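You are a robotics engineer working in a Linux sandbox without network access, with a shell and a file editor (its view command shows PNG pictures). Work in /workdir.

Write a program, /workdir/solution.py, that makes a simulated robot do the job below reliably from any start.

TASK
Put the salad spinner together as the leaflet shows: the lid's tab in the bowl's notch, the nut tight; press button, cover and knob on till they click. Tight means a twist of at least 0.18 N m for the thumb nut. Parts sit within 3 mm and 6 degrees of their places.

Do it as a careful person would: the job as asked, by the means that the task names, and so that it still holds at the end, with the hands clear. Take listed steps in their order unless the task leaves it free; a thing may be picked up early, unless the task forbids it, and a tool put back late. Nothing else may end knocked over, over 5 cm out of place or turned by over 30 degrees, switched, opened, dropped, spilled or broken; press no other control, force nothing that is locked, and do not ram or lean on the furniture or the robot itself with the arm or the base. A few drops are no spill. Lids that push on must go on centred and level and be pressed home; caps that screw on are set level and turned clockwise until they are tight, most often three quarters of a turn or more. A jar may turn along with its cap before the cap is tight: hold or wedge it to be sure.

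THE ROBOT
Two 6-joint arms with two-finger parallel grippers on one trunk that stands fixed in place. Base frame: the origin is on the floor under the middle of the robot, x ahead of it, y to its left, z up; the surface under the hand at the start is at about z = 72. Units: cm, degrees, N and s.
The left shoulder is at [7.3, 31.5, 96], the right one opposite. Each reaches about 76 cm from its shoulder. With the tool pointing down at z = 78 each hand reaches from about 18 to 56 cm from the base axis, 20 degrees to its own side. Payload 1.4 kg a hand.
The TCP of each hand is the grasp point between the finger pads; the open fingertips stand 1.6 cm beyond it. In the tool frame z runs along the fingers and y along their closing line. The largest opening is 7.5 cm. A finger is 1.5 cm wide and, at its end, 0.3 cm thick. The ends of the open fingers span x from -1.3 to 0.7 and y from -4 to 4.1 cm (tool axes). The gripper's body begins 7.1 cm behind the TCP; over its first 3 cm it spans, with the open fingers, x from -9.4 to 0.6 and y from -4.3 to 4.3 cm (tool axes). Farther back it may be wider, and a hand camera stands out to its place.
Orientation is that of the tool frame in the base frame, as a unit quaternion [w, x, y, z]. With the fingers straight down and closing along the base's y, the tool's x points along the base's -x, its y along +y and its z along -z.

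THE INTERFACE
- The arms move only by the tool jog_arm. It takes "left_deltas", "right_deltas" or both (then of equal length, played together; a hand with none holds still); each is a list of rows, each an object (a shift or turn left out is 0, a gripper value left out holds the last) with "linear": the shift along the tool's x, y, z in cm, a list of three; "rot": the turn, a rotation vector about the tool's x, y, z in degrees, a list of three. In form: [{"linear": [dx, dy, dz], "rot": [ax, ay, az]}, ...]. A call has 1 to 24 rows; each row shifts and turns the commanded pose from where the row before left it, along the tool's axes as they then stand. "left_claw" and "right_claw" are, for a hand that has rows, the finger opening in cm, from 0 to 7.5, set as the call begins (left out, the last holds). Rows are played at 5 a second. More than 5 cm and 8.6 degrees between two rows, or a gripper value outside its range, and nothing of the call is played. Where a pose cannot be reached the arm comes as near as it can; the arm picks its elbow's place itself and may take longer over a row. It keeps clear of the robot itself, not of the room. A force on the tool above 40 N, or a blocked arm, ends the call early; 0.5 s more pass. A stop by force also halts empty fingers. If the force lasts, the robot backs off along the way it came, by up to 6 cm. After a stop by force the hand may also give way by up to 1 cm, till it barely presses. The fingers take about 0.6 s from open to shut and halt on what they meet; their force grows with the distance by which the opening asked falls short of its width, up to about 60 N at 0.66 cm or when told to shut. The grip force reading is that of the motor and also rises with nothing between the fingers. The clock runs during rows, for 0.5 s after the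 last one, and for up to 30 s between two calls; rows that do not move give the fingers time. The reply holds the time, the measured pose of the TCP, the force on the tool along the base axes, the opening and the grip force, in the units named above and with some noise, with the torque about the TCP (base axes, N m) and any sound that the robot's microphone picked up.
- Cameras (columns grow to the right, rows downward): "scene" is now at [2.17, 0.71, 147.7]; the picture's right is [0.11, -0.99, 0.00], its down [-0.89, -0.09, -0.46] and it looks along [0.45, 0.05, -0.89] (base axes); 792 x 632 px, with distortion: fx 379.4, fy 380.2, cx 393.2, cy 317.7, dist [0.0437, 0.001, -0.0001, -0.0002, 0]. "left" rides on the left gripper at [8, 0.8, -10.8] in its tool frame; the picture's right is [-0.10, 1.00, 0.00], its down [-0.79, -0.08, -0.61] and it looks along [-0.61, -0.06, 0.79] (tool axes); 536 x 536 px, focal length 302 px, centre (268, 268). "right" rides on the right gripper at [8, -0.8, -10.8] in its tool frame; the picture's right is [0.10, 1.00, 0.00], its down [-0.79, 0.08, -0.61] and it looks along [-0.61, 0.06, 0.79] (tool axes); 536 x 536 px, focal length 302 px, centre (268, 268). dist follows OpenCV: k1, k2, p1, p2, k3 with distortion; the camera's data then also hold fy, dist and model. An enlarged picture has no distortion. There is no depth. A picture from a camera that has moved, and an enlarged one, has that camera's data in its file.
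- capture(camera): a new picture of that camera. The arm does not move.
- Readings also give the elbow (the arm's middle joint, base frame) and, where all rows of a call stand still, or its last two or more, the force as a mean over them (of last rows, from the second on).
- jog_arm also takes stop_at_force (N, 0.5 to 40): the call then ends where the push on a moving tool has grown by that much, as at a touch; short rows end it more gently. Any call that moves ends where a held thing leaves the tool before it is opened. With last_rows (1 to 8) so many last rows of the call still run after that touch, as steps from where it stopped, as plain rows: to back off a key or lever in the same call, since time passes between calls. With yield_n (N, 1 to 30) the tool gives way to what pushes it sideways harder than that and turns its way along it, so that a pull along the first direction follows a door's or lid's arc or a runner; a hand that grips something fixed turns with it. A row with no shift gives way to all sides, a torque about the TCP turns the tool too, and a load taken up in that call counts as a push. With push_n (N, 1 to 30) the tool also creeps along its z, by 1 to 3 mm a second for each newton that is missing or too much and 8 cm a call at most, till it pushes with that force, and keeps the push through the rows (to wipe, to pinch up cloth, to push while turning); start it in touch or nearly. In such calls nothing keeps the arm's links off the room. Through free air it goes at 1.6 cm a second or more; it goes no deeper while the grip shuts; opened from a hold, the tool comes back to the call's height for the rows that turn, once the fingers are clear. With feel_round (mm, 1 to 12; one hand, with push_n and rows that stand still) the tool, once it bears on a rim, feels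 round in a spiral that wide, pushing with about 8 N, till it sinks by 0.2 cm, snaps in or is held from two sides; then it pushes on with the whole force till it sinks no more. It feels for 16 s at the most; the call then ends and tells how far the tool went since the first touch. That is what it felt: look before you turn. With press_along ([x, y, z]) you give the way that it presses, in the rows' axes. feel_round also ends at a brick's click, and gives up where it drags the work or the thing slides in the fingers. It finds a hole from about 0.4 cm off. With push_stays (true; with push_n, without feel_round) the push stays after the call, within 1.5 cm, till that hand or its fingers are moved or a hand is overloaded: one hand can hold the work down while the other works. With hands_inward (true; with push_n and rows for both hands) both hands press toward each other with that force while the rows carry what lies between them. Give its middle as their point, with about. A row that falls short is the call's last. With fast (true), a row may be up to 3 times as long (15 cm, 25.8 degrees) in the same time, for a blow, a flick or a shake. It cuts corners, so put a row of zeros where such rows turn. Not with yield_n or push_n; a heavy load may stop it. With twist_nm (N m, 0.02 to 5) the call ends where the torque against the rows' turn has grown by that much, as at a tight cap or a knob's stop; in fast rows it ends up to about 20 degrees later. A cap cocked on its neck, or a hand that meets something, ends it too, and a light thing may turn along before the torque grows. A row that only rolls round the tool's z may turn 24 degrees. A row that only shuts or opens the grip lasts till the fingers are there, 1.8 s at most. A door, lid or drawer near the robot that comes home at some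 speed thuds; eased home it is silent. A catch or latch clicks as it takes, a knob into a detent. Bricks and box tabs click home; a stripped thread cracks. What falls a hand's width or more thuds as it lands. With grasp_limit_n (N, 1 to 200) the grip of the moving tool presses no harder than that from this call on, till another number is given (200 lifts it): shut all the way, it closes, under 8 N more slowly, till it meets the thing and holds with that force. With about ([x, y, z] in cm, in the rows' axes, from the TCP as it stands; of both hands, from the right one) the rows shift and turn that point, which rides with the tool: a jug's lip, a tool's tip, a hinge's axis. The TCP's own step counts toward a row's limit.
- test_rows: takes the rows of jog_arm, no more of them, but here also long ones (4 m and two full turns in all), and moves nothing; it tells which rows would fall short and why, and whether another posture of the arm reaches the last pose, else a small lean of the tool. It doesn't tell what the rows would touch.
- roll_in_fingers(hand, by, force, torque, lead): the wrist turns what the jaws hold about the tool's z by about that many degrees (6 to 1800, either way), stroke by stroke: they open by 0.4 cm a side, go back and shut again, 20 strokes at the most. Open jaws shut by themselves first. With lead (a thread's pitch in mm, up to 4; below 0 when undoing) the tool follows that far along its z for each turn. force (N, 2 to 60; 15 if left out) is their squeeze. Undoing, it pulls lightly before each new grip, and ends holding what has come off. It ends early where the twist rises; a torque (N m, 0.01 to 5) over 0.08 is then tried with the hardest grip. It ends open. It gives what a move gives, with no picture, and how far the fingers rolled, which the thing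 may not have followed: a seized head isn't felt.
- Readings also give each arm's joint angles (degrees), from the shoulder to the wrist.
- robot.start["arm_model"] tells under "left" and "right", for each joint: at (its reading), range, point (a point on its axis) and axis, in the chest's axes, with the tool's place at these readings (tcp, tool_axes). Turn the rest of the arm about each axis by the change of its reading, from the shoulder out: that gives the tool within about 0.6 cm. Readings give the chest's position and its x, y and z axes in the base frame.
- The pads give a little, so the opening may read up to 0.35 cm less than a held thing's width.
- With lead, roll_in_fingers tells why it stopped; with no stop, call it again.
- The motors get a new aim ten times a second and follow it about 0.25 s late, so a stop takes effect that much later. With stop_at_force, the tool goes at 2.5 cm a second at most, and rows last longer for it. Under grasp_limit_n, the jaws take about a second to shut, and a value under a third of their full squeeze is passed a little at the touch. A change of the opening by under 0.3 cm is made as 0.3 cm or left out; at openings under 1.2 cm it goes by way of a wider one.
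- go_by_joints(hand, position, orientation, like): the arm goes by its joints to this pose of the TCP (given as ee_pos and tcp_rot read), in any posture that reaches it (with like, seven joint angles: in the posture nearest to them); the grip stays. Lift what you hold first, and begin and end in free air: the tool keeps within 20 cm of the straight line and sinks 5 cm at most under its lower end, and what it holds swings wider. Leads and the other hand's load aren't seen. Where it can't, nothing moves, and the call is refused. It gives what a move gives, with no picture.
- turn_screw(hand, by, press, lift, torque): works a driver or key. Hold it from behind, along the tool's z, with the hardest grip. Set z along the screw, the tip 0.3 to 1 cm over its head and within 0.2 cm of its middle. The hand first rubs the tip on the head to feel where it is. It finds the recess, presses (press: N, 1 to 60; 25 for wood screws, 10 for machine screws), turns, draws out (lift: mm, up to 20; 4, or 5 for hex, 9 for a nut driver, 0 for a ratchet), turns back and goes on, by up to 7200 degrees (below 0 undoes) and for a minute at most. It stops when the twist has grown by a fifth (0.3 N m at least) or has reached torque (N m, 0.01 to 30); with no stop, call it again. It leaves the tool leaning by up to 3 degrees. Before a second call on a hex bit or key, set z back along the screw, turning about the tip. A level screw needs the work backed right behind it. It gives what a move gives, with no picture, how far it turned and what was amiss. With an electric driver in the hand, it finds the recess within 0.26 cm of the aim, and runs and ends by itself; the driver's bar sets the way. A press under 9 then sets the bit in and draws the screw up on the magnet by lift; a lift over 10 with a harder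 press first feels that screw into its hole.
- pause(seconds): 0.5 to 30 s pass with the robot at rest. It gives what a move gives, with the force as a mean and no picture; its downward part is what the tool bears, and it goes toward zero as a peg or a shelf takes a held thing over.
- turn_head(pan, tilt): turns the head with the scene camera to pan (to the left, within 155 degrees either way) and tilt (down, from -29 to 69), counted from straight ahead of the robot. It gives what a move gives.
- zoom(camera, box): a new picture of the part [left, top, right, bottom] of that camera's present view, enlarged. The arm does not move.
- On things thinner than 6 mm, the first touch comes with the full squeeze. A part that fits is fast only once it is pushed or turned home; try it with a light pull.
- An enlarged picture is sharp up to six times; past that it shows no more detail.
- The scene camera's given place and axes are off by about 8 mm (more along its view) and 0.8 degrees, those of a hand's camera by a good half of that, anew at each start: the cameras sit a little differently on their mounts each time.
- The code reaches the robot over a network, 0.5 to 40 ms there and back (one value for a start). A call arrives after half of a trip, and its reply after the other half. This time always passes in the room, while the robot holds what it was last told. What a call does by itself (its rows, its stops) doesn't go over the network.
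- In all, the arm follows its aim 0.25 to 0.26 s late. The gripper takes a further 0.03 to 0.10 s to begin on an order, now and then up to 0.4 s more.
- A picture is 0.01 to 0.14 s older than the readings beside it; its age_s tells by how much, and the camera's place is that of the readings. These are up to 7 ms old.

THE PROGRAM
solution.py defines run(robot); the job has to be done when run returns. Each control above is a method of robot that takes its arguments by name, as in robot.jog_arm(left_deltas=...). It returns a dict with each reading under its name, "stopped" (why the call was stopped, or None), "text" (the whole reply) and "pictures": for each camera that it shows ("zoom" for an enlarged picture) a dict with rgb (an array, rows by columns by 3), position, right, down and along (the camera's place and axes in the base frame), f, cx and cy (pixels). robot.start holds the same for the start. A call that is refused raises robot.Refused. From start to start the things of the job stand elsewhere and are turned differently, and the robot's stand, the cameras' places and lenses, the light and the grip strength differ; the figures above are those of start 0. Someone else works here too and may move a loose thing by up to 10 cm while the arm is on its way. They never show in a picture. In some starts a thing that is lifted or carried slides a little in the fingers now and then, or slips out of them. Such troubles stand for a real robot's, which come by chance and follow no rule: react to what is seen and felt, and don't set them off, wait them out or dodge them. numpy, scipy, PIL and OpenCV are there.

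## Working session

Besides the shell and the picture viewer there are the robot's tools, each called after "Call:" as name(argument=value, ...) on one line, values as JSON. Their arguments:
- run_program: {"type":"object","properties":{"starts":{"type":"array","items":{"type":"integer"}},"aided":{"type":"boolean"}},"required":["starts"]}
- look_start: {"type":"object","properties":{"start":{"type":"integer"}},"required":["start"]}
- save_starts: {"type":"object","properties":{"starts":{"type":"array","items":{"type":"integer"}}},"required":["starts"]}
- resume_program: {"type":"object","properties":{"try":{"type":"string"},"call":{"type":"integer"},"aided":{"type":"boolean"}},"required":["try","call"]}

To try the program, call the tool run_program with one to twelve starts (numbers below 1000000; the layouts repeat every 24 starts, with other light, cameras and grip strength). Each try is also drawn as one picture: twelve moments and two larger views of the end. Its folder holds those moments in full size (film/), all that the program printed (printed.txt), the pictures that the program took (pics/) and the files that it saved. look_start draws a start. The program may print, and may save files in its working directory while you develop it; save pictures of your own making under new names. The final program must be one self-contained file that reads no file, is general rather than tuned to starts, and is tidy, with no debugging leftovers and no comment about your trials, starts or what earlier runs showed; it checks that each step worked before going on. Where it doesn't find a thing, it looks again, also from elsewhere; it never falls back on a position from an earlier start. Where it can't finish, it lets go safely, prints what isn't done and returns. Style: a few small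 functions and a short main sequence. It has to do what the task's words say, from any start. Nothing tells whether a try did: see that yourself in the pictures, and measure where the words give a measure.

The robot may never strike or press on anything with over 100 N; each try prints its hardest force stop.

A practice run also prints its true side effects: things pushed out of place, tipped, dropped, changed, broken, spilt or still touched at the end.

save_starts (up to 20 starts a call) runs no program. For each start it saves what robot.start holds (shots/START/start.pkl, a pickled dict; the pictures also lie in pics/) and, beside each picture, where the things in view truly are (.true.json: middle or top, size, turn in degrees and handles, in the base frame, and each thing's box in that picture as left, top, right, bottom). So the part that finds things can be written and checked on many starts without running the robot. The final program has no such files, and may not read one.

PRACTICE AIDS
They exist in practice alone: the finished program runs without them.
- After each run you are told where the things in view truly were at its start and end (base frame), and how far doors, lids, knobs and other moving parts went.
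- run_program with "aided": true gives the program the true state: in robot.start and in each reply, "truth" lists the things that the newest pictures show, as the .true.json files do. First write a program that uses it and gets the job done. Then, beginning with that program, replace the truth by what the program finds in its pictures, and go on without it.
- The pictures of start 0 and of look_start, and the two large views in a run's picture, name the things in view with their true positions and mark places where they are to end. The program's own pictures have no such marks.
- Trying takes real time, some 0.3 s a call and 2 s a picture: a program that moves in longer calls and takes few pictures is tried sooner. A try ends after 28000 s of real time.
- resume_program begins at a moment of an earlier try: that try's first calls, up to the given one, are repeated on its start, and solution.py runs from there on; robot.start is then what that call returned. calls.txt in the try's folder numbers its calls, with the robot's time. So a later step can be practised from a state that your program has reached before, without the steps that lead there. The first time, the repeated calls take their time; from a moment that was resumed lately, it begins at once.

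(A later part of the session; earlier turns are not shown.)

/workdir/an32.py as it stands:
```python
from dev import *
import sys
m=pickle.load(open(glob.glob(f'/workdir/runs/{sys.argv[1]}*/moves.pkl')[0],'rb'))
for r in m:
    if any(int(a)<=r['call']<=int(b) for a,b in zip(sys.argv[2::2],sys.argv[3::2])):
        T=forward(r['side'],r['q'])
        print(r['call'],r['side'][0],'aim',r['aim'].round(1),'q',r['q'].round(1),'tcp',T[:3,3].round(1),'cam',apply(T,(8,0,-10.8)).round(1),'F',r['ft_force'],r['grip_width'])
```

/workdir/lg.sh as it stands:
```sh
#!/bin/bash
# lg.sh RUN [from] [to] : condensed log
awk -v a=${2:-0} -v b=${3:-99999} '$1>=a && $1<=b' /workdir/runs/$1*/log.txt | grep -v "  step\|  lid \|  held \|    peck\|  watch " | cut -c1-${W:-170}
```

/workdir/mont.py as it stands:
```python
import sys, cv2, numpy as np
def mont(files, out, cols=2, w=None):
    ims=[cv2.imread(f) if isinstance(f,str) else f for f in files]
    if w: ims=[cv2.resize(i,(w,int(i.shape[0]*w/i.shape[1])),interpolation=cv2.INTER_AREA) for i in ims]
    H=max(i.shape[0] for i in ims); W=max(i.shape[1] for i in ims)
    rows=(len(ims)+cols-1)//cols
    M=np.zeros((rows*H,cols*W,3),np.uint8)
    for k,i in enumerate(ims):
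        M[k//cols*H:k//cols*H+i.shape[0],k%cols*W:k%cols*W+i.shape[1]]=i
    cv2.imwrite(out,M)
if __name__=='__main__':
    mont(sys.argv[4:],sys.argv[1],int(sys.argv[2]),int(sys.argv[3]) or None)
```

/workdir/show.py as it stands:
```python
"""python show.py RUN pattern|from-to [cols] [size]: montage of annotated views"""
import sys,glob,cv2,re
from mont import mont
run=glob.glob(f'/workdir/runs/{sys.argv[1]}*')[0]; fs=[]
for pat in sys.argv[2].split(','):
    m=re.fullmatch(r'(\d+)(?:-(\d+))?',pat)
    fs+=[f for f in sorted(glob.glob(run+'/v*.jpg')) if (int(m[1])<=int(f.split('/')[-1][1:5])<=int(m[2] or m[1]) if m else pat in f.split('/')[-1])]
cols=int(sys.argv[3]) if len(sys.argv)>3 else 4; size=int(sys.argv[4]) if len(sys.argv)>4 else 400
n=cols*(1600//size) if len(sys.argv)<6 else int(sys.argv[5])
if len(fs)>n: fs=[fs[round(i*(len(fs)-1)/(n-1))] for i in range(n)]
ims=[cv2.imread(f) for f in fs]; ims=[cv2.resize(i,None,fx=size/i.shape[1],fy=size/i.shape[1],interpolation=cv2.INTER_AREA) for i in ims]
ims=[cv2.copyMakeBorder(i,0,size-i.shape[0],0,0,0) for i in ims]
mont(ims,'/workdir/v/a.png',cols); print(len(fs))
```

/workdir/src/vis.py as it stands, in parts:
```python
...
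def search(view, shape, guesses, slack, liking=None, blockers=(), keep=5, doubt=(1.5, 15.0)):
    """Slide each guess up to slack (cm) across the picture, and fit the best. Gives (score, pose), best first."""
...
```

```bash
cd /workdir && for r in runs/052_start*; do echo "$(basename $r): $(grep 'plan large gear.*home' $r/log.txt | sed 's/.*gear //; s/grip.*//' | tr -s ' ') $(grep 'PECK large gear 4.63' $r/log.txt | wc -l)"; done; W=200 ./lg.sh 052_start54 470 670 | grep -v align
```

```text
052_start24: left home cost 0.22 q [ 14.3 26.04 50.39 -107.85 7.97 12.2 ] [-24.94 47.48 -20.15 -58.88 -9.89 -13.92]  1
052_start26:  0
052_start27: right home cost 0.07 q [ 56.65 67.46 -31.39 -76.9 -1.86 -5.69] [ 25.6 38.27 -2.44 -76.86 4.15 1.39]  1
052_start41: left home cost 0.11 q [ -3.45 30.42 45.83 -115.85 2.31 6.59] [-36.94 53.48 -29.01 -63.97 5.83 10.6 ]  1
052_start42: left home cost 0.08 q [ 5.41 26.61 54.55 -120.9 4.18 4.41] [-34.68 53.33 -28.95 -63.92 -5.69 -7.5 ]  3
052_start43: left home cost 1.23 q [ -12.14 31.04 56.98 -135.49 9.26 5.48] [-39.2 55.55 -28.19 -75.32 -1.43 -3.67]  2
052_start44: right home cost 0.62 q [ 53.99 66.53 -31.28 -74.82 10.04 32.99] [ 23.64 48.8 -23.9 -60.22 -13.72 -19.13]  1
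052_start45: left home cost 0.41 q [ 11.2 29.19 39.2 -96.13 14.49 25.1 ] [-26.16 48.73 -25.13 -53.42 -8.27 -16.17]  1
052_start46: left home cost 0.25 q [ 9.29 24.82 53.27 -109.53 -16.68 -19.85] [-31.59 48.81 -21.91 -61.82 0.87 6.31]  3
052_start47:  0
052_start54: right home cost 2.57 q [ 62.71 74.53 -39.76 -86.46 13.57 30.36] [ 29.84 34.1 11.4 -96.72 -10.52 -7.08] 
right home cost 2.75 q [ 65.91 75.68 -42.99 -84.39 -1.18 18.19] [ 22.03 41.48 -5.18 -81.91 12.81 15.03]  9
052_start60: left home cost 0.26 q [ 21.07 42.28 13.63 -85.91 9.53 19.25] [-26.05 47.1 -22.76 -55.19 -8.7 -13.25]  1
 472  460   PECK large gear 4.63 to [ 0.17 -0.05  4.59  1.29 -5.36 -6.57]
 480  464   PECK large gear 4.63 to [-0.26  0.13  4.05 -3.22 -2.42 -0.43]
 495  472   PECK large gear 1.10 to [-0.49  0.16  0.45 -2.56 -0.16 -4.08]
 519  486   PECK large gear 1.10 to [-0.51  0.14  0.45 -1.11 -0.42 -0.26]
 552  508   PECK large gear 1.10 to [-0.21  0.01  1.21 -4.07 -1.26 -1.63]
 567  521   MISHAP large gear the lid is out of sight
 575  533   laid (36.03 30.92 72.97 t14.3 y75.9) lowest 72.37
 584  549   track lid 0.46 [ 2.11 -1.    0.56 -0.04  0.16 24.22]
 585  549   track lid 0.56 [ 1.85 -1.    0.93  0.15  0.58 24.26]
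 586  549   refind large gear 0.81 (35.62 30.70 73.08 t13.5 y150.8)
 586  549   plan large gear right home cost 2.75 q [ 65.91  75.68 -42.99 -84.39  -1.18  18.19] [ 22.03  41.48  -5.18 -81.91  12.81  15.03] grip [-0.23  0.85  2.56]
 591  564   sight large gear 0.80 (35.99 30.97 72.90 t13.5 y150.7) [ 0.32  0.22 -0.06  0.5   0.01 -0.06]
 595  570   sight large gear 0.85 (36.14 30.91 73.01 t13.6 y150.4) [ 0.15 -0.06  0.11  0.14 -0.12 -0.3 ]
 598  572   sight large gear 0.83 (35.96 30.96 72.92 t13.6 y150.4) [-0.18  0.05 -0.1  -0.01  0.03  0.08]
 600  574   at grip [ 0.18 -0.03 -0.05  0.12 -0.87 -0.08]
 602  578   gripped 1.84 want 2.04 [ 0.13 -0.08 -0.11  0.18 -0.71 -0.07]
 605  579 == checkpoint held large gear real 759 cpu 109
 625  598   PECK large gear 4.63 to [ 0.05 -0.05  4.6  -0.52 -3.73 -0.08]
 640  606   PECK large gear 4.63 to [-0.09 -0.02  3.12 -0.25 -2.26 -0.56]
 648  611   PECK large gear 1.10 to [-0.21 -0.02  0.23 -0.47 -0.39 -0.4 ]
 651  613   down [-0.03 -0.02  0.   -0.46 -0.71 -0.47]
 651  613 == checkpoint down large gear real 807 cpu 113
 656  617   INSPECT large gear 0.83 (57.56 -6.63 83.21 t0.5 y114.7) [0.07 0.07 0.45] yaw -0.23
 659  626 == checkpoint large gear real 816 cpu 115
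 660  626   track lid 0.78 [ 0.65 -0.09  0.17  0.06  0.14  0.05]
 661  626   refind button 0.97 (44.85 35.85 72.45 t0.1 y-1.9)
 661  626   plan button left home cost 0.04 q [   7.61   31.32   38.09 -102.12    3.75    2.95] [-28.09  49.24 -22.59 -59.32  -3.47  -7.24] grip [-0.64 -0.17  3.14]
 665  634   sight button 0.95 (44.95 35.70 72.54 t0.6 y-6.0) [ 0.06 -0.18  0.14  0.41  0.34  0.  ]
 669  638   sight button 0.05 (45.35 35.43 73.26 t1.9 y-6.2) [ 0.4  -0.27  0.72  0.1  -2.08 -0.02]
 669  638   MISHAP button it is not where it was
```

```bash
cd /workdir && grep -h "  crank \|INSPECT crank" runs/052_start*/log.txt | awk '{$1=$1};1' | cut -c1-110 | awk '/INSPECT/{printf "\n%s %s ->",$9,$10} !/INSPECT/{printf " %s",$9}'; echo; ls runs/052_start60/ | grep "_nut" | head -40 | tr '\n' ' '; python show.py 052_start60 '730-860' 5 320 10
```

```text
t12.5 y-85.2) -> y-84.8) y-83.5) y-83.4) y-92.5) y-92.8) y-92.8)
t18.5 y-88.2) -> y-88.4) y-90.6) y-90.1) y-90.1) y-89.8)
t18.6 y-89.6) -> y-89.2) y-88.9) y-109.5) y-109.5) y-109.5)
t8.8 y-88.0) -> y-88.6) y-88.3) y-99.5) y-99.6) y-99.6)
t8.4 y-89.2) -> y-89.0) y-88.8) y-88.6) y-98.6) y-98.1) y-98.2)
t17.3 y-65.2) -> y-65.3) y-63.7) y-76.9) y-77.1) y-77.1)
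t17.8 y-87.1) -> y-87.0) y-87.7) y-33.0) y-33.1) y-33.0)
ck_down_nut.pkl ck_held_nut.pkl ck_nut.pkl v0030_find_nut.jpg v0681_refind_nut.jpg v0685_sight_nut.jpg v0689_sight_nut.jpg v0692_sight_nut.jpg v0699_load_nut.jpg v0703_held_nut.jpg v0706_held_nut.jpg v0712_held_nut.jpg v0717_held_nut.jpg v0722_inspect_nut.jpg v0748_nut.jpg v0753_nut.jpg v0767_nut.jpg v0777_nut.jpg v0787_nut.jpg v0797_nut.jpg v0807_nut.jpg v0817_nut.jpg v0827_nut.jpg v0837_nut.jpg v0847_nut.jpg v0857_nut.jpg v0867_nut.jpg v0877_nut.jpg v0887_nut.jpg v0897_nut.jpg v0907_nut.jpg v0917_nut.jpg v0927_nut.jpg v0937_nut.jpg v0947_nut.jpg v0958_nut.jpg v0968_nut.jpg v0978_nut.jpg v0990_nut.jpg v1000_nut.jpg 10
```

View /workdir/v/a.png

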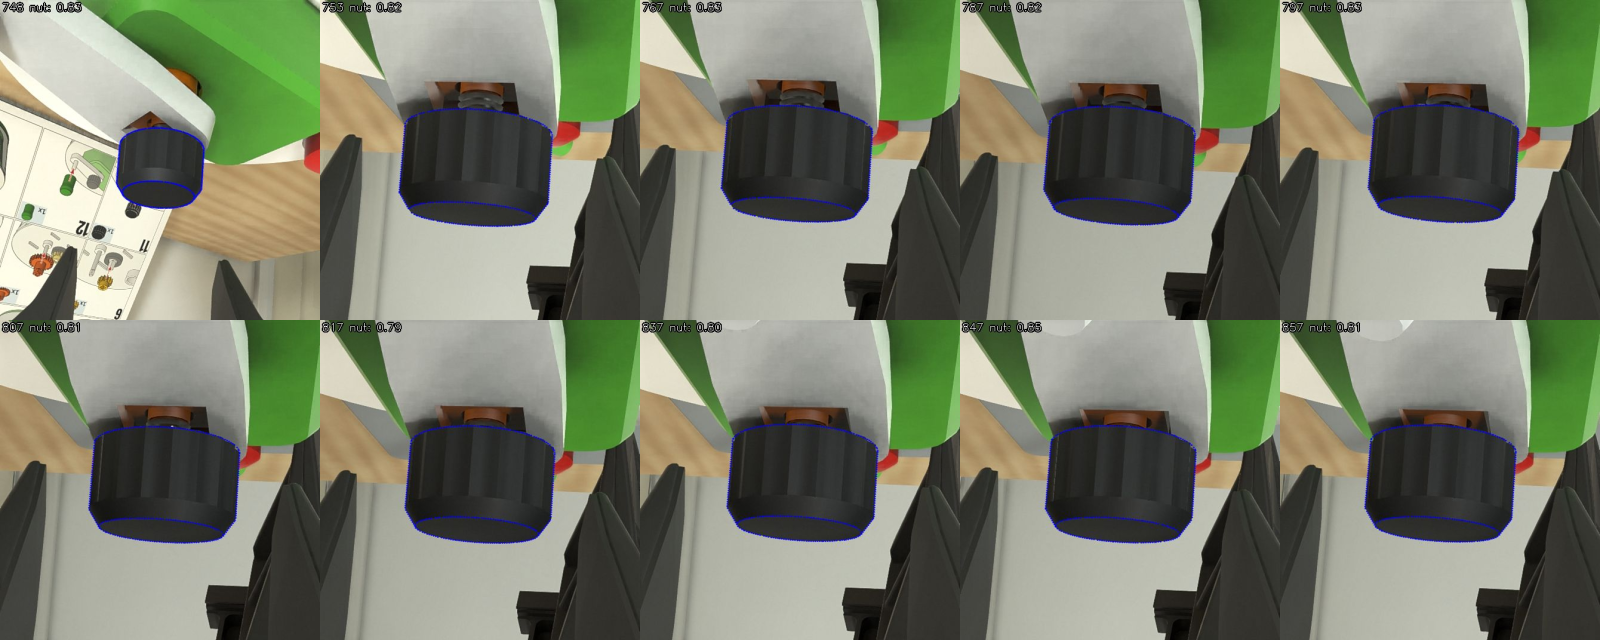

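```bash
cd /workdir && python show.py 052_start60 '900-1035' 5 320 15; W=150 ./lg.sh 052_start60 940 1025 | grep -v "turn " | head -50
```

```text
14
 947 1167   nut 0.82 [-0.04 -0.   -0.03] height 0.18
 949 1169      at 28 [ 0.29 -0.14 -0.06] shim [0.14 0.17 0.06]
 958 1186   nut 0.82 [-0.03 -0.03 -0.03] height 0.15
 959 1187      at 28 [ 0.01 -0.15 -0.2 ] shim [0.17 0.21 0.06]
 968 1204   nut 0.77 [0.02 0.02 0.  ] height 0.15
 969 1206      at 28 [ 0.14 -0.06 -0.05] shim [0.15 0.18 0.06]
 978 1222   nut 0.85 [-0.06 -0.04 -0.06] height 0.09
 981 1225      at 28 [-0.01  0.04 -0.03] shim [0.21 0.23 0.06]
 990 1242   nut 0.85 [ 0.04  0.02 -0.04] height 0.05
 991 1243      at 28 [ 0.02 -0.06 -0.28] shim [0.17 0.21 0.06]
1000 1260   nut 0.86 [ 0.23  0.11 -0.01] height 0.04
1001 1261      at 27 [ 0.28 -0.1  -0.16] shim [-0.07  0.1   0.06]
1004 1267    REPLY jog_arm ['stopped in row 10 (right hand): the torque grew by the amount asked; the commanded pose is now the measured one']
1021 1292   track lid 0.82 [-0.2  -0.13 -0.02 -0.01 -0.11  0.87]
1021 1292   crank 0.77 (55.83 3.94 85.82 t0.1 y-33.0) [0.04 0.06 0.17]
```

View /workdir/v/a.png

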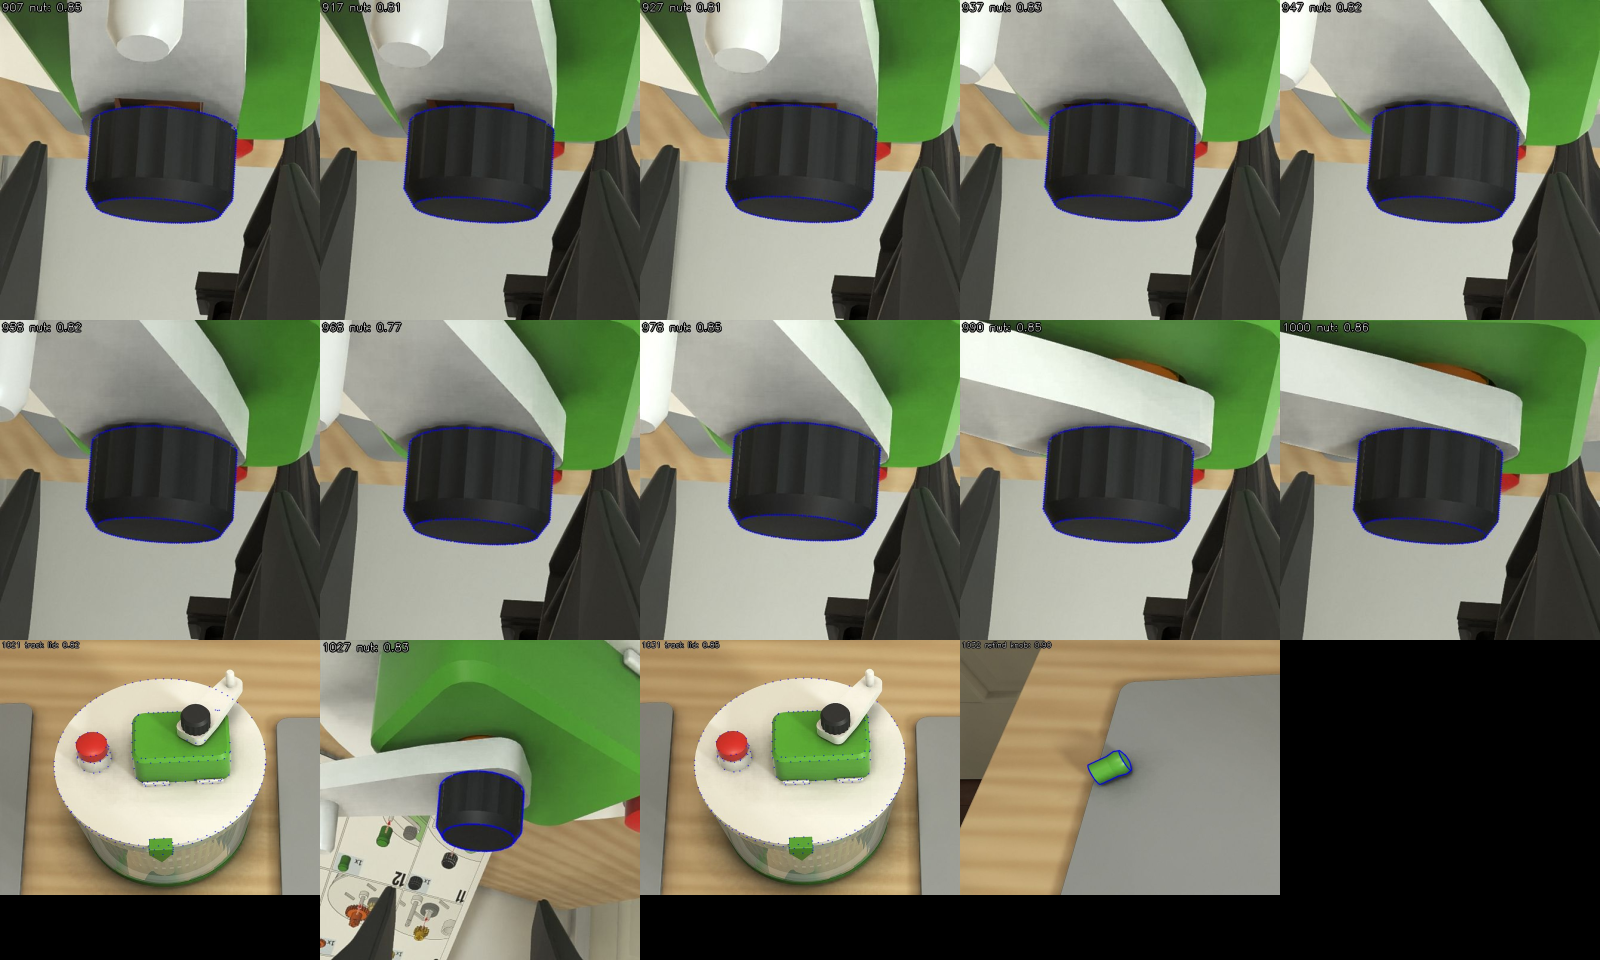

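```bash
cd /workdir && W=170 ./lg.sh 052_start24 322 346; W=170 ./lg.sh 052_start24 566 574;  W=170 ./lg.sh 052_start24 755 780; W=170 ./lg.sh 052_start60 112 120; python - <<'E'
from mont import mont
import cv2,glob,numpy as np
fs=sorted(glob.glob('runs/052_start24/*lost*'))+sorted(glob.glob('runs/052_start54/*lost*'))
print(fs)
cv2.imwrite('v/a.png',np.hstack([cv2.imread(f) for f in fs]))
E
```

```text
 328  317   align [-0.16 -0.01  0.49 -0.72 -0.13 -0.4 ]
 330  318   align [ 0.05 -0.13 -0.27 -0.83 -0.08 -0.52]
 332  319   align [ 0.02  0.01 -0.63 -0.41  0.16  0.13]
 334  320   align [ 0.07  0.07 -0.05 -0.44 -0.56  0.41]
 338  322   PECK bush 3.05 to [-0.12  0.09  2.52 -0.61 -0.89  0.62]
 340  324   align [-0.17  0.12 -0.65 -0.45  1.22  0.24]
 342  327   align [-0.19  0.06  0.62 -0.41 -0.37 -0.61]
 344  328   MISHAP bush the lid is out of sight
 566  568   refind cover 0.90 (40.30 8.13 72.10 t0.1 y-77.3)
 567  568   plan cover left home cost 4.84 q [-21.24  35.35  36.05 -98.74 -36.34 -46.54] [-16.42  57.47 -35.44 -39.3  -42.24 -62.45] grip [-0.88  0.    2.66]
 572  579   sight cover 0.29 (37.78 8.25 69.43 t7.6 y-79.0) [-2.37  0.16 -2.98  6.42 -3.87 -1.73]
 572  579   MISHAP cover it is not where it was
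 759  768   align [-0.03  0.18  0.23 -0.45  0.1  -0.11]
 761  769   align [-0.03 -0.03  0.03 -0.54  0.11 -0.95]
 766  772   PECK nut 0.40 to [ 0.08 -0.    0.01 -0.27  0.14 -1.19]
 771  776   down [ 0.09 -0.01  0.   -0.1   0.14 -1.21]
 771  776 == checkpoint down nut real 864 cpu 138
 776  780   MISHAP nut the lid is out of sight
 780  788   track lid 0.87 [ 0.02  0.02 -0.   -0.   -0.09  0.13]
 780  788   crank 0.74 (56.02 4.10 86.30 t13.8 y-83.5) [ 0.11  0.53 13.77]
 112  118   track basket 0.78 [ 0.07  0.   -0.15  0.03 -0.27 -0.  ]
 112  118   mark (55.96 7.64 72.02 t0.1 y-87.4)
 113  118   refind drive plate 0.82 (61.22 -34.92 73.83 t0.1 y77.7)
 113  118   plan drive plate right home cost 0.10 q [ -3.23  48.55   4.41 -95.66  -5.72  -8.96] [ 39.44  56.4  -28.64 -70.58  -4.24  -7.26] grip [0.   0.77 2.23]
 117  128   sight drive plate 0.23 (62.50 -32.16 76.44 t1.6 y77.1) [ 1.28  2.75  2.61 -1.04  1.25 -0.59]
 117  128   MISHAP drive plate it is not where it was
 120  134   track basket 0.78 [-0.   -0.   -0.15  0.03 -0.26 -0.  ]
 120  134   mark (55.96 7.64 72.02 t0.1 y-87.8)
['runs/052_start24/v0344_lost_lid.jpg', 'runs/052_start24/v0776_lost_lid.jpg', 'runs/052_start54/v0567_lost_lid.jpg']
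```

View /workdir/v/a.png

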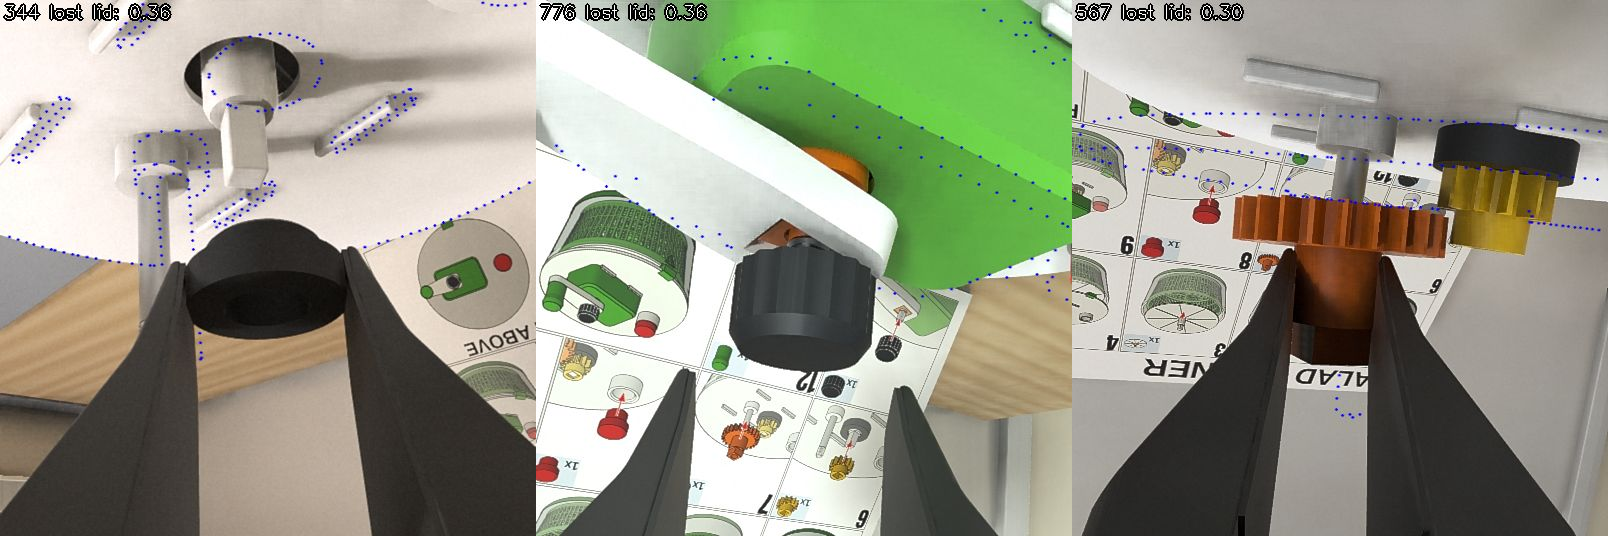

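```bash
cd /workdir && python an32.py 052_start24 324 345; awk '$1>=324 && $1<=345' runs/052_start24/log.txt | grep " lid " | cut -c1-120
```

```text
325 l aim [-21.8  46.3 -20.9 -54.1 -11.6 -17.9] q [-21.7  44.8 -20.9 -53.3 -10.7 -17.1] tcp [55.   8.5 87.3] cam [45.8 16.8 92.4] F [-0.7, -0.3, 0.8] 3.08
326 l aim [-21.7  44.5 -21.  -51.4 -11.8 -17.1] q [-21.6  44.8 -20.8 -52.7 -11.2 -17.3] tcp [54.8  8.6 87.2] cam [45.7 17.  92.4] F [0.7, 0.2, -1.0] 3.08
327 l aim [-21.6  47.1 -20.9 -54.1 -12.5 -16.3] q [-21.7  45.8 -21.  -52.7 -11.4 -16.9] tcp [54.7  8.5 86.4] cam [45.6 16.8 91.8] F [-3.0, 0.7, 0.2] 3.08
329 l aim [-21.7  47.9 -21.1 -54.2 -11.3 -17.9] q [-21.7  46.4 -21.  -53.3 -11.5 -17.2] tcp [54.8  8.4 85.9] cam [45.7 16.8 91.3] F [-2.7, 0.6, 0.8] 3.08
331 l aim [-21.7  44.  -21.1 -53.1 -10.  -15.5] q [-21.6  46.4 -20.8 -53.4 -10.9 -16.6] tcp [54.8  8.6 85.9] cam [45.7 16.8 91.3] F [1.8, 0.1, -1.6] 3.08
333 l aim [-21.6  43.3 -20.9 -53.3 -10.8 -16.5] q [-21.7  45.6 -20.9 -53.4 -10.8 -16.3] tcp [54.9  8.5 86.6] cam [45.7 16.7 91.9] F [0.7, -0.8, -1.4] 3.08
335 l aim [-21.7  47.5 -21.  -53.2 -10.7 -16.2] q [-21.6  45.7 -20.9 -53.3 -10.8 -16.4] tcp [54.9  8.6 86.5] cam [45.7 16.8 91.8] F [-1.6, 0.8, 1.3] 3.08
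336 l aim [-21.7  47.8 -21.  -53.2 -10.7 -16.2] q [-21.6  46.4 -21.  -53.2 -10.8 -16.4] tcp [54.8  8.6 85.9] cam [45.7 16.8 91.4] F [-2.1, 0.6, 0.3] 3.08
337 l aim [-21.6  48.4 -21.1 -54.5 -10.7 -16.3] q [-21.6  47.  -21.  -53.3 -10.8 -16.4] tcp [54.8  8.6 85.4] cam [45.6 16.8 91. ] F [-2.0, 0.4, 0.2] 3.08
339 l aim [-21.6  43.4 -21.1 -51.7 -11.9 -17.8] q [-21.7  45.8 -20.9 -52.6 -10.9 -16.9] tcp [54.6  8.6 86.3] cam [45.5 16.9 91.8] F [1.7, -0.6, -0.9] 3.08
341 l aim [-21.7  42.8 -21.  -54.  -12.2 -18.3] q [-21.7  44.7 -20.8 -53.  -11.2 -17.6] tcp [54.9  8.4 87.3] cam [45.8 16.9 92.5] F [4.0, -1.1, -0.2] 3.08
343 l aim [-21.7  46.9 -20.9 -54.5 -11.2 -16.1] q [-21.7  45.1 -21.  -53.7 -11.1 -16.8] tcp [55.1  8.3 87.1] cam [45.9 16.7 92.2] F [-2.9, 0.5, 0.8] 3.08
345 l aim [ -8.5  19.2  48.4 -93.5  -4.5  -6.6] q [ -8.8  18.2  48.2 -91.   -4.7  -6.9] tcp [37.1 24.4 77.4] cam [25.8 28.  83.8] F [0.1, 0.0, 1.6] 3.08
 324  314   lid 0.75 [-0.14 -0.13 -0.13 -0.1   0.19 -0.27]
 328  317   lid 0.64 [-0.02  0.08 -0.37  0.07  0.58  0.3 ]
 330  318   lid 0.54 [ 0.11  0.08  0.26  0.17 -0.07 -0.2 ]
 332  319   lid 0.51 [ 0.11 -0.02  0.3  -0.27 -0.07  0.21]
 334  320   lid 0.54 [-0.04 -0.07  0.21 -0.05 -0.04 -0.01]
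 338  322   lid 0.66 [ 0.02  0.02 -0.39  0.04 -0.49 -0.26]
 340  324   lid 0.66 [-0.01 -0.09  0.64 -0.21 -0.45 -0.17]
 342  327   lid 0.57 [ 0.11 -0.05 -0.21  0.03 -0.05  0.07]
 344  328   lid 0.36 [ 0.19  0.43 -0.64 -1.22  1.61 -0.54]
 344  328   MISHAP bush the lid is out of sight
```

```bash
cd /workdir && python show.py 052_start24 '324-343' 4 400 8
```

```text
8
```

View /workdir/v/a.png

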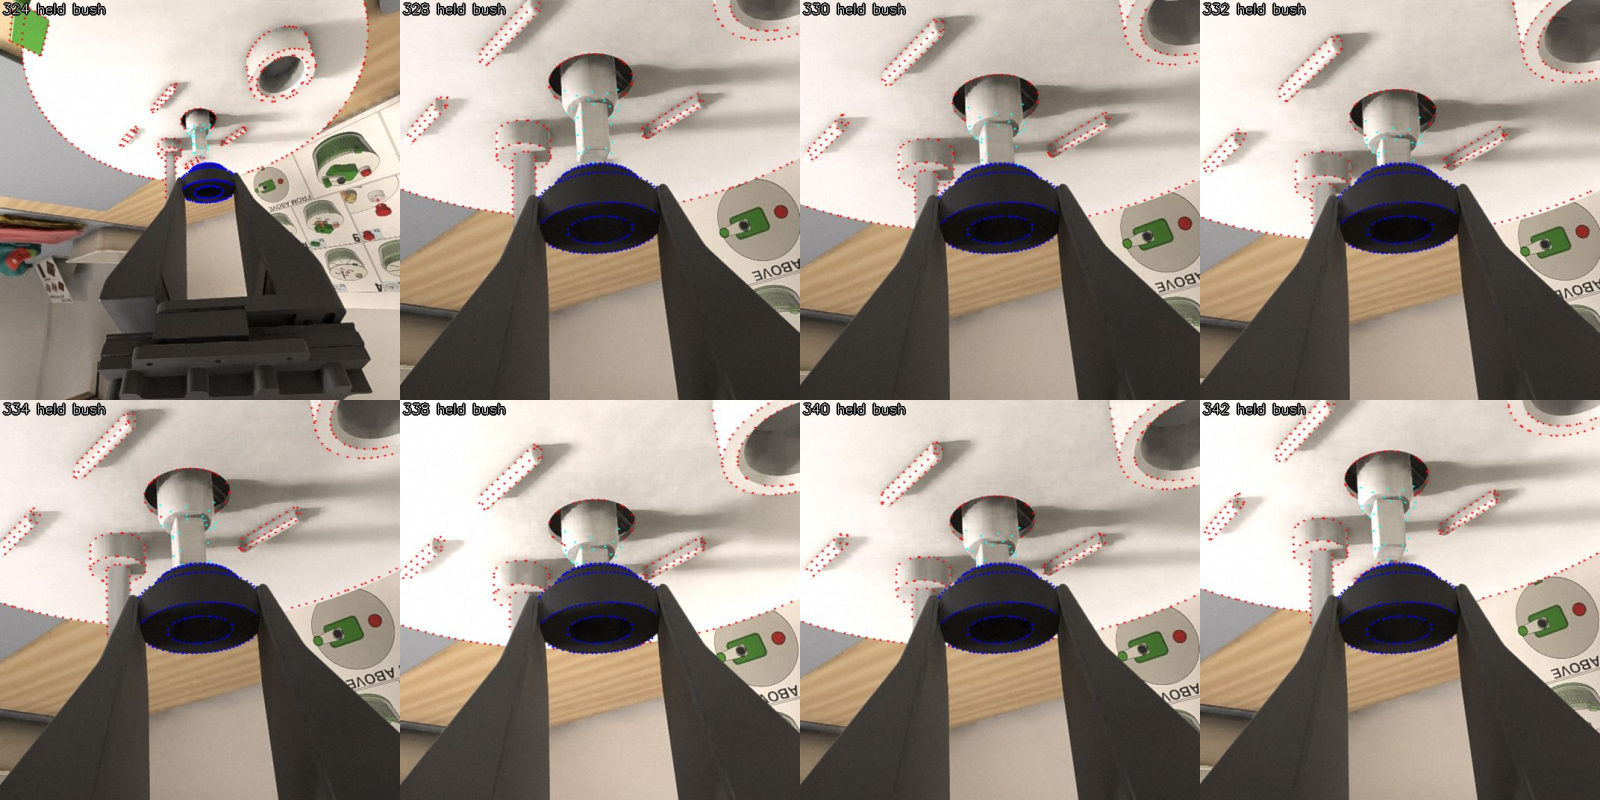

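```bash
cd /workdir && cat > an51.py <<'E'
import glob,re,sys,numpy as np,collections
np.set_printoptions(precision=2,suppress=True,linewidth=200)
D=collections.defaultdict(list)
for f in sorted(sum([glob.glob(f'/workdir/runs/{r}_start*/log.txt') for r in sys.argv[1:]],[])):
    al=None
    for l in open(f):
        if ' align ' in l: al=np.array(l.split('[')[1].split(']')[0].split(),float)
        m=re.search(r'PECK (.*) ([\d.]+) to \[(.*)\]',l)
        if m:
            v=np.array(m[3].split(),float); h=float(m[2])
            D[m[1],h].append((v[2]<h-0.3,v,al,f.split('/')[-2]))
for k,rows in D.items():
    ok=np.array([r[1] for r in rows if r[0]]); bad=[r for r in rows if not r[0]]
    if len(ok): print('%-12s %.2f ok %2d bad %2d'%(*k,len(ok),len(bad)),'mean',ok.mean(0)[[0,1,3,4]],'sd',ok.std(0)[[0,1,3,4]],'rad',np.percentile(ok[:,0],[0,10,90,100]))
E
python an51.py 049 050 051 052
```

```text
basket       9.00 ok 31 bad  0 mean [-0.34 -0.01 -0.61 -3.01] sd [0.18 0.14 0.68 0.65] rad [-0.81 -0.49 -0.2   0.04]
basket       1.90 ok 40 bad  4 mean [-0.15  0.02 -0.56 -0.16] sd [0.24 0.14 0.66 0.63] rad [-0.61 -0.4   0.06  0.89]
drive plate  2.30 ok 31 bad  0 mean [-0.3   0.01  0.12  0.03] sd [0.14 0.07 0.47 0.5 ] rad [-0.56 -0.49 -0.14  0.01]
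drive plate  0.80 ok 32 bad  2 mean [-0.12 -0.01  0.11  0.2 ] sd [0.1  0.03 0.58 0.31] rad [-0.31 -0.24  0.01  0.14]
lid          3.00 ok 38 bad  0 mean [-0.28 -0.04 -0.49 -0.73] sd [0.13 0.09 0.48 0.65] rad [-0.55 -0.48 -0.14  0.09]
lid          0.80 ok 12 bad  0 mean [-0.02  0.   -0.65  0.38] sd [0.11 0.06 0.5  0.64] rad [-0.23 -0.13  0.1   0.18]
bush         3.05 ok 29 bad  0 mean [-0.1  -0.03 -0.34 -0.93] sd [0.21 0.05 0.56 0.74] rad [-0.39 -0.29  0.15  0.51]
bush         1.65 ok 28 bad  0 mean [-0.12  0.01 -0.22 -0.1 ] sd [0.12 0.04 0.38 0.56] rad [-0.24 -0.23 -0.02  0.41]
small gear   1.55 ok 28 bad  0 mean [-0.11 -0.02 -0.34 -0.04] sd [0.1  0.07 0.56 0.45] rad [-0.26 -0.22  0.02  0.14]
large gear   4.63 ok 26 bad 12 mean [-0.11  0.02 -0.41 -2.32] sd [0.06 0.04 1.05 0.52] rad [-0.26 -0.17 -0.04 -0.02]
large gear   1.10 ok 28 bad  1 mean [-0.17  0.02 -0.39  0.09] sd [0.12 0.05 0.73 0.41] rad [-0.51 -0.24 -0.05  0.07]
button       1.38 ok 27 bad  0 mean [-0.01 -0.   -0.44  0.03] sd [0.04 0.02 0.42 0.46] rad [-0.1  -0.05  0.03  0.1 ]
cover        5.50 ok 33 bad  1 mean [-0.24 -0.01 -0.23 -2.38] sd [0.35 0.18 0.72 1.18] rad [-2.02 -0.37  0.01  0.18]
cover        2.60 ok 32 bad  0 mean [-0.14  0.02  0.03 -0.74] sd [0.18 0.08 0.67 0.61] rad [-0.45 -0.34  0.09  0.36]
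cover        1.75 ok 33 bad 14 mean [-0.1  -0.    0.15 -0.34] sd [0.13 0.09 0.77 0.49] rad [-0.3  -0.24  0.1   0.16]
cover        0.60 ok 25 bad 102 mean [ 0.   -0.    0.16 -0.2 ] sd [0.05 0.04 0.64 0.35] rad [-0.09 -0.05  0.07  0.11]
crank        2.05 ok 21 bad  1 mean [-0.17  0.01  0.28 -0.39] sd [0.13 0.08 0.52 0.44] rad [-0.35 -0.3   0.05  0.11]
crank        0.90 ok 23 bad  3 mean [-0.07  0.01  0.38  0.06] sd [0.1  0.02 0.63 0.38] rad [-0.23 -0.17  0.1   0.12]
nut          0.40 ok 18 bad  2 mean [ 0.12  0.01 -0.01  0.15] sd [0.03 0.02 0.13 0.16] rad [0.07 0.09 0.15 0.17]
knob         1.70 ok 10 bad  0 mean [-0.03 -0.   -0.08 -0.36] sd [0.04 0.03 0.54 0.32] rad [-0.1  -0.09  0.02  0.02]
lid          0.70 ok 36 bad 96 mean [-0.06 -0.01 -0.1  -0.2 ] sd [0.08 0.05 0.44 0.59] rad [-0.25 -0.18  0.05  0.09]
```

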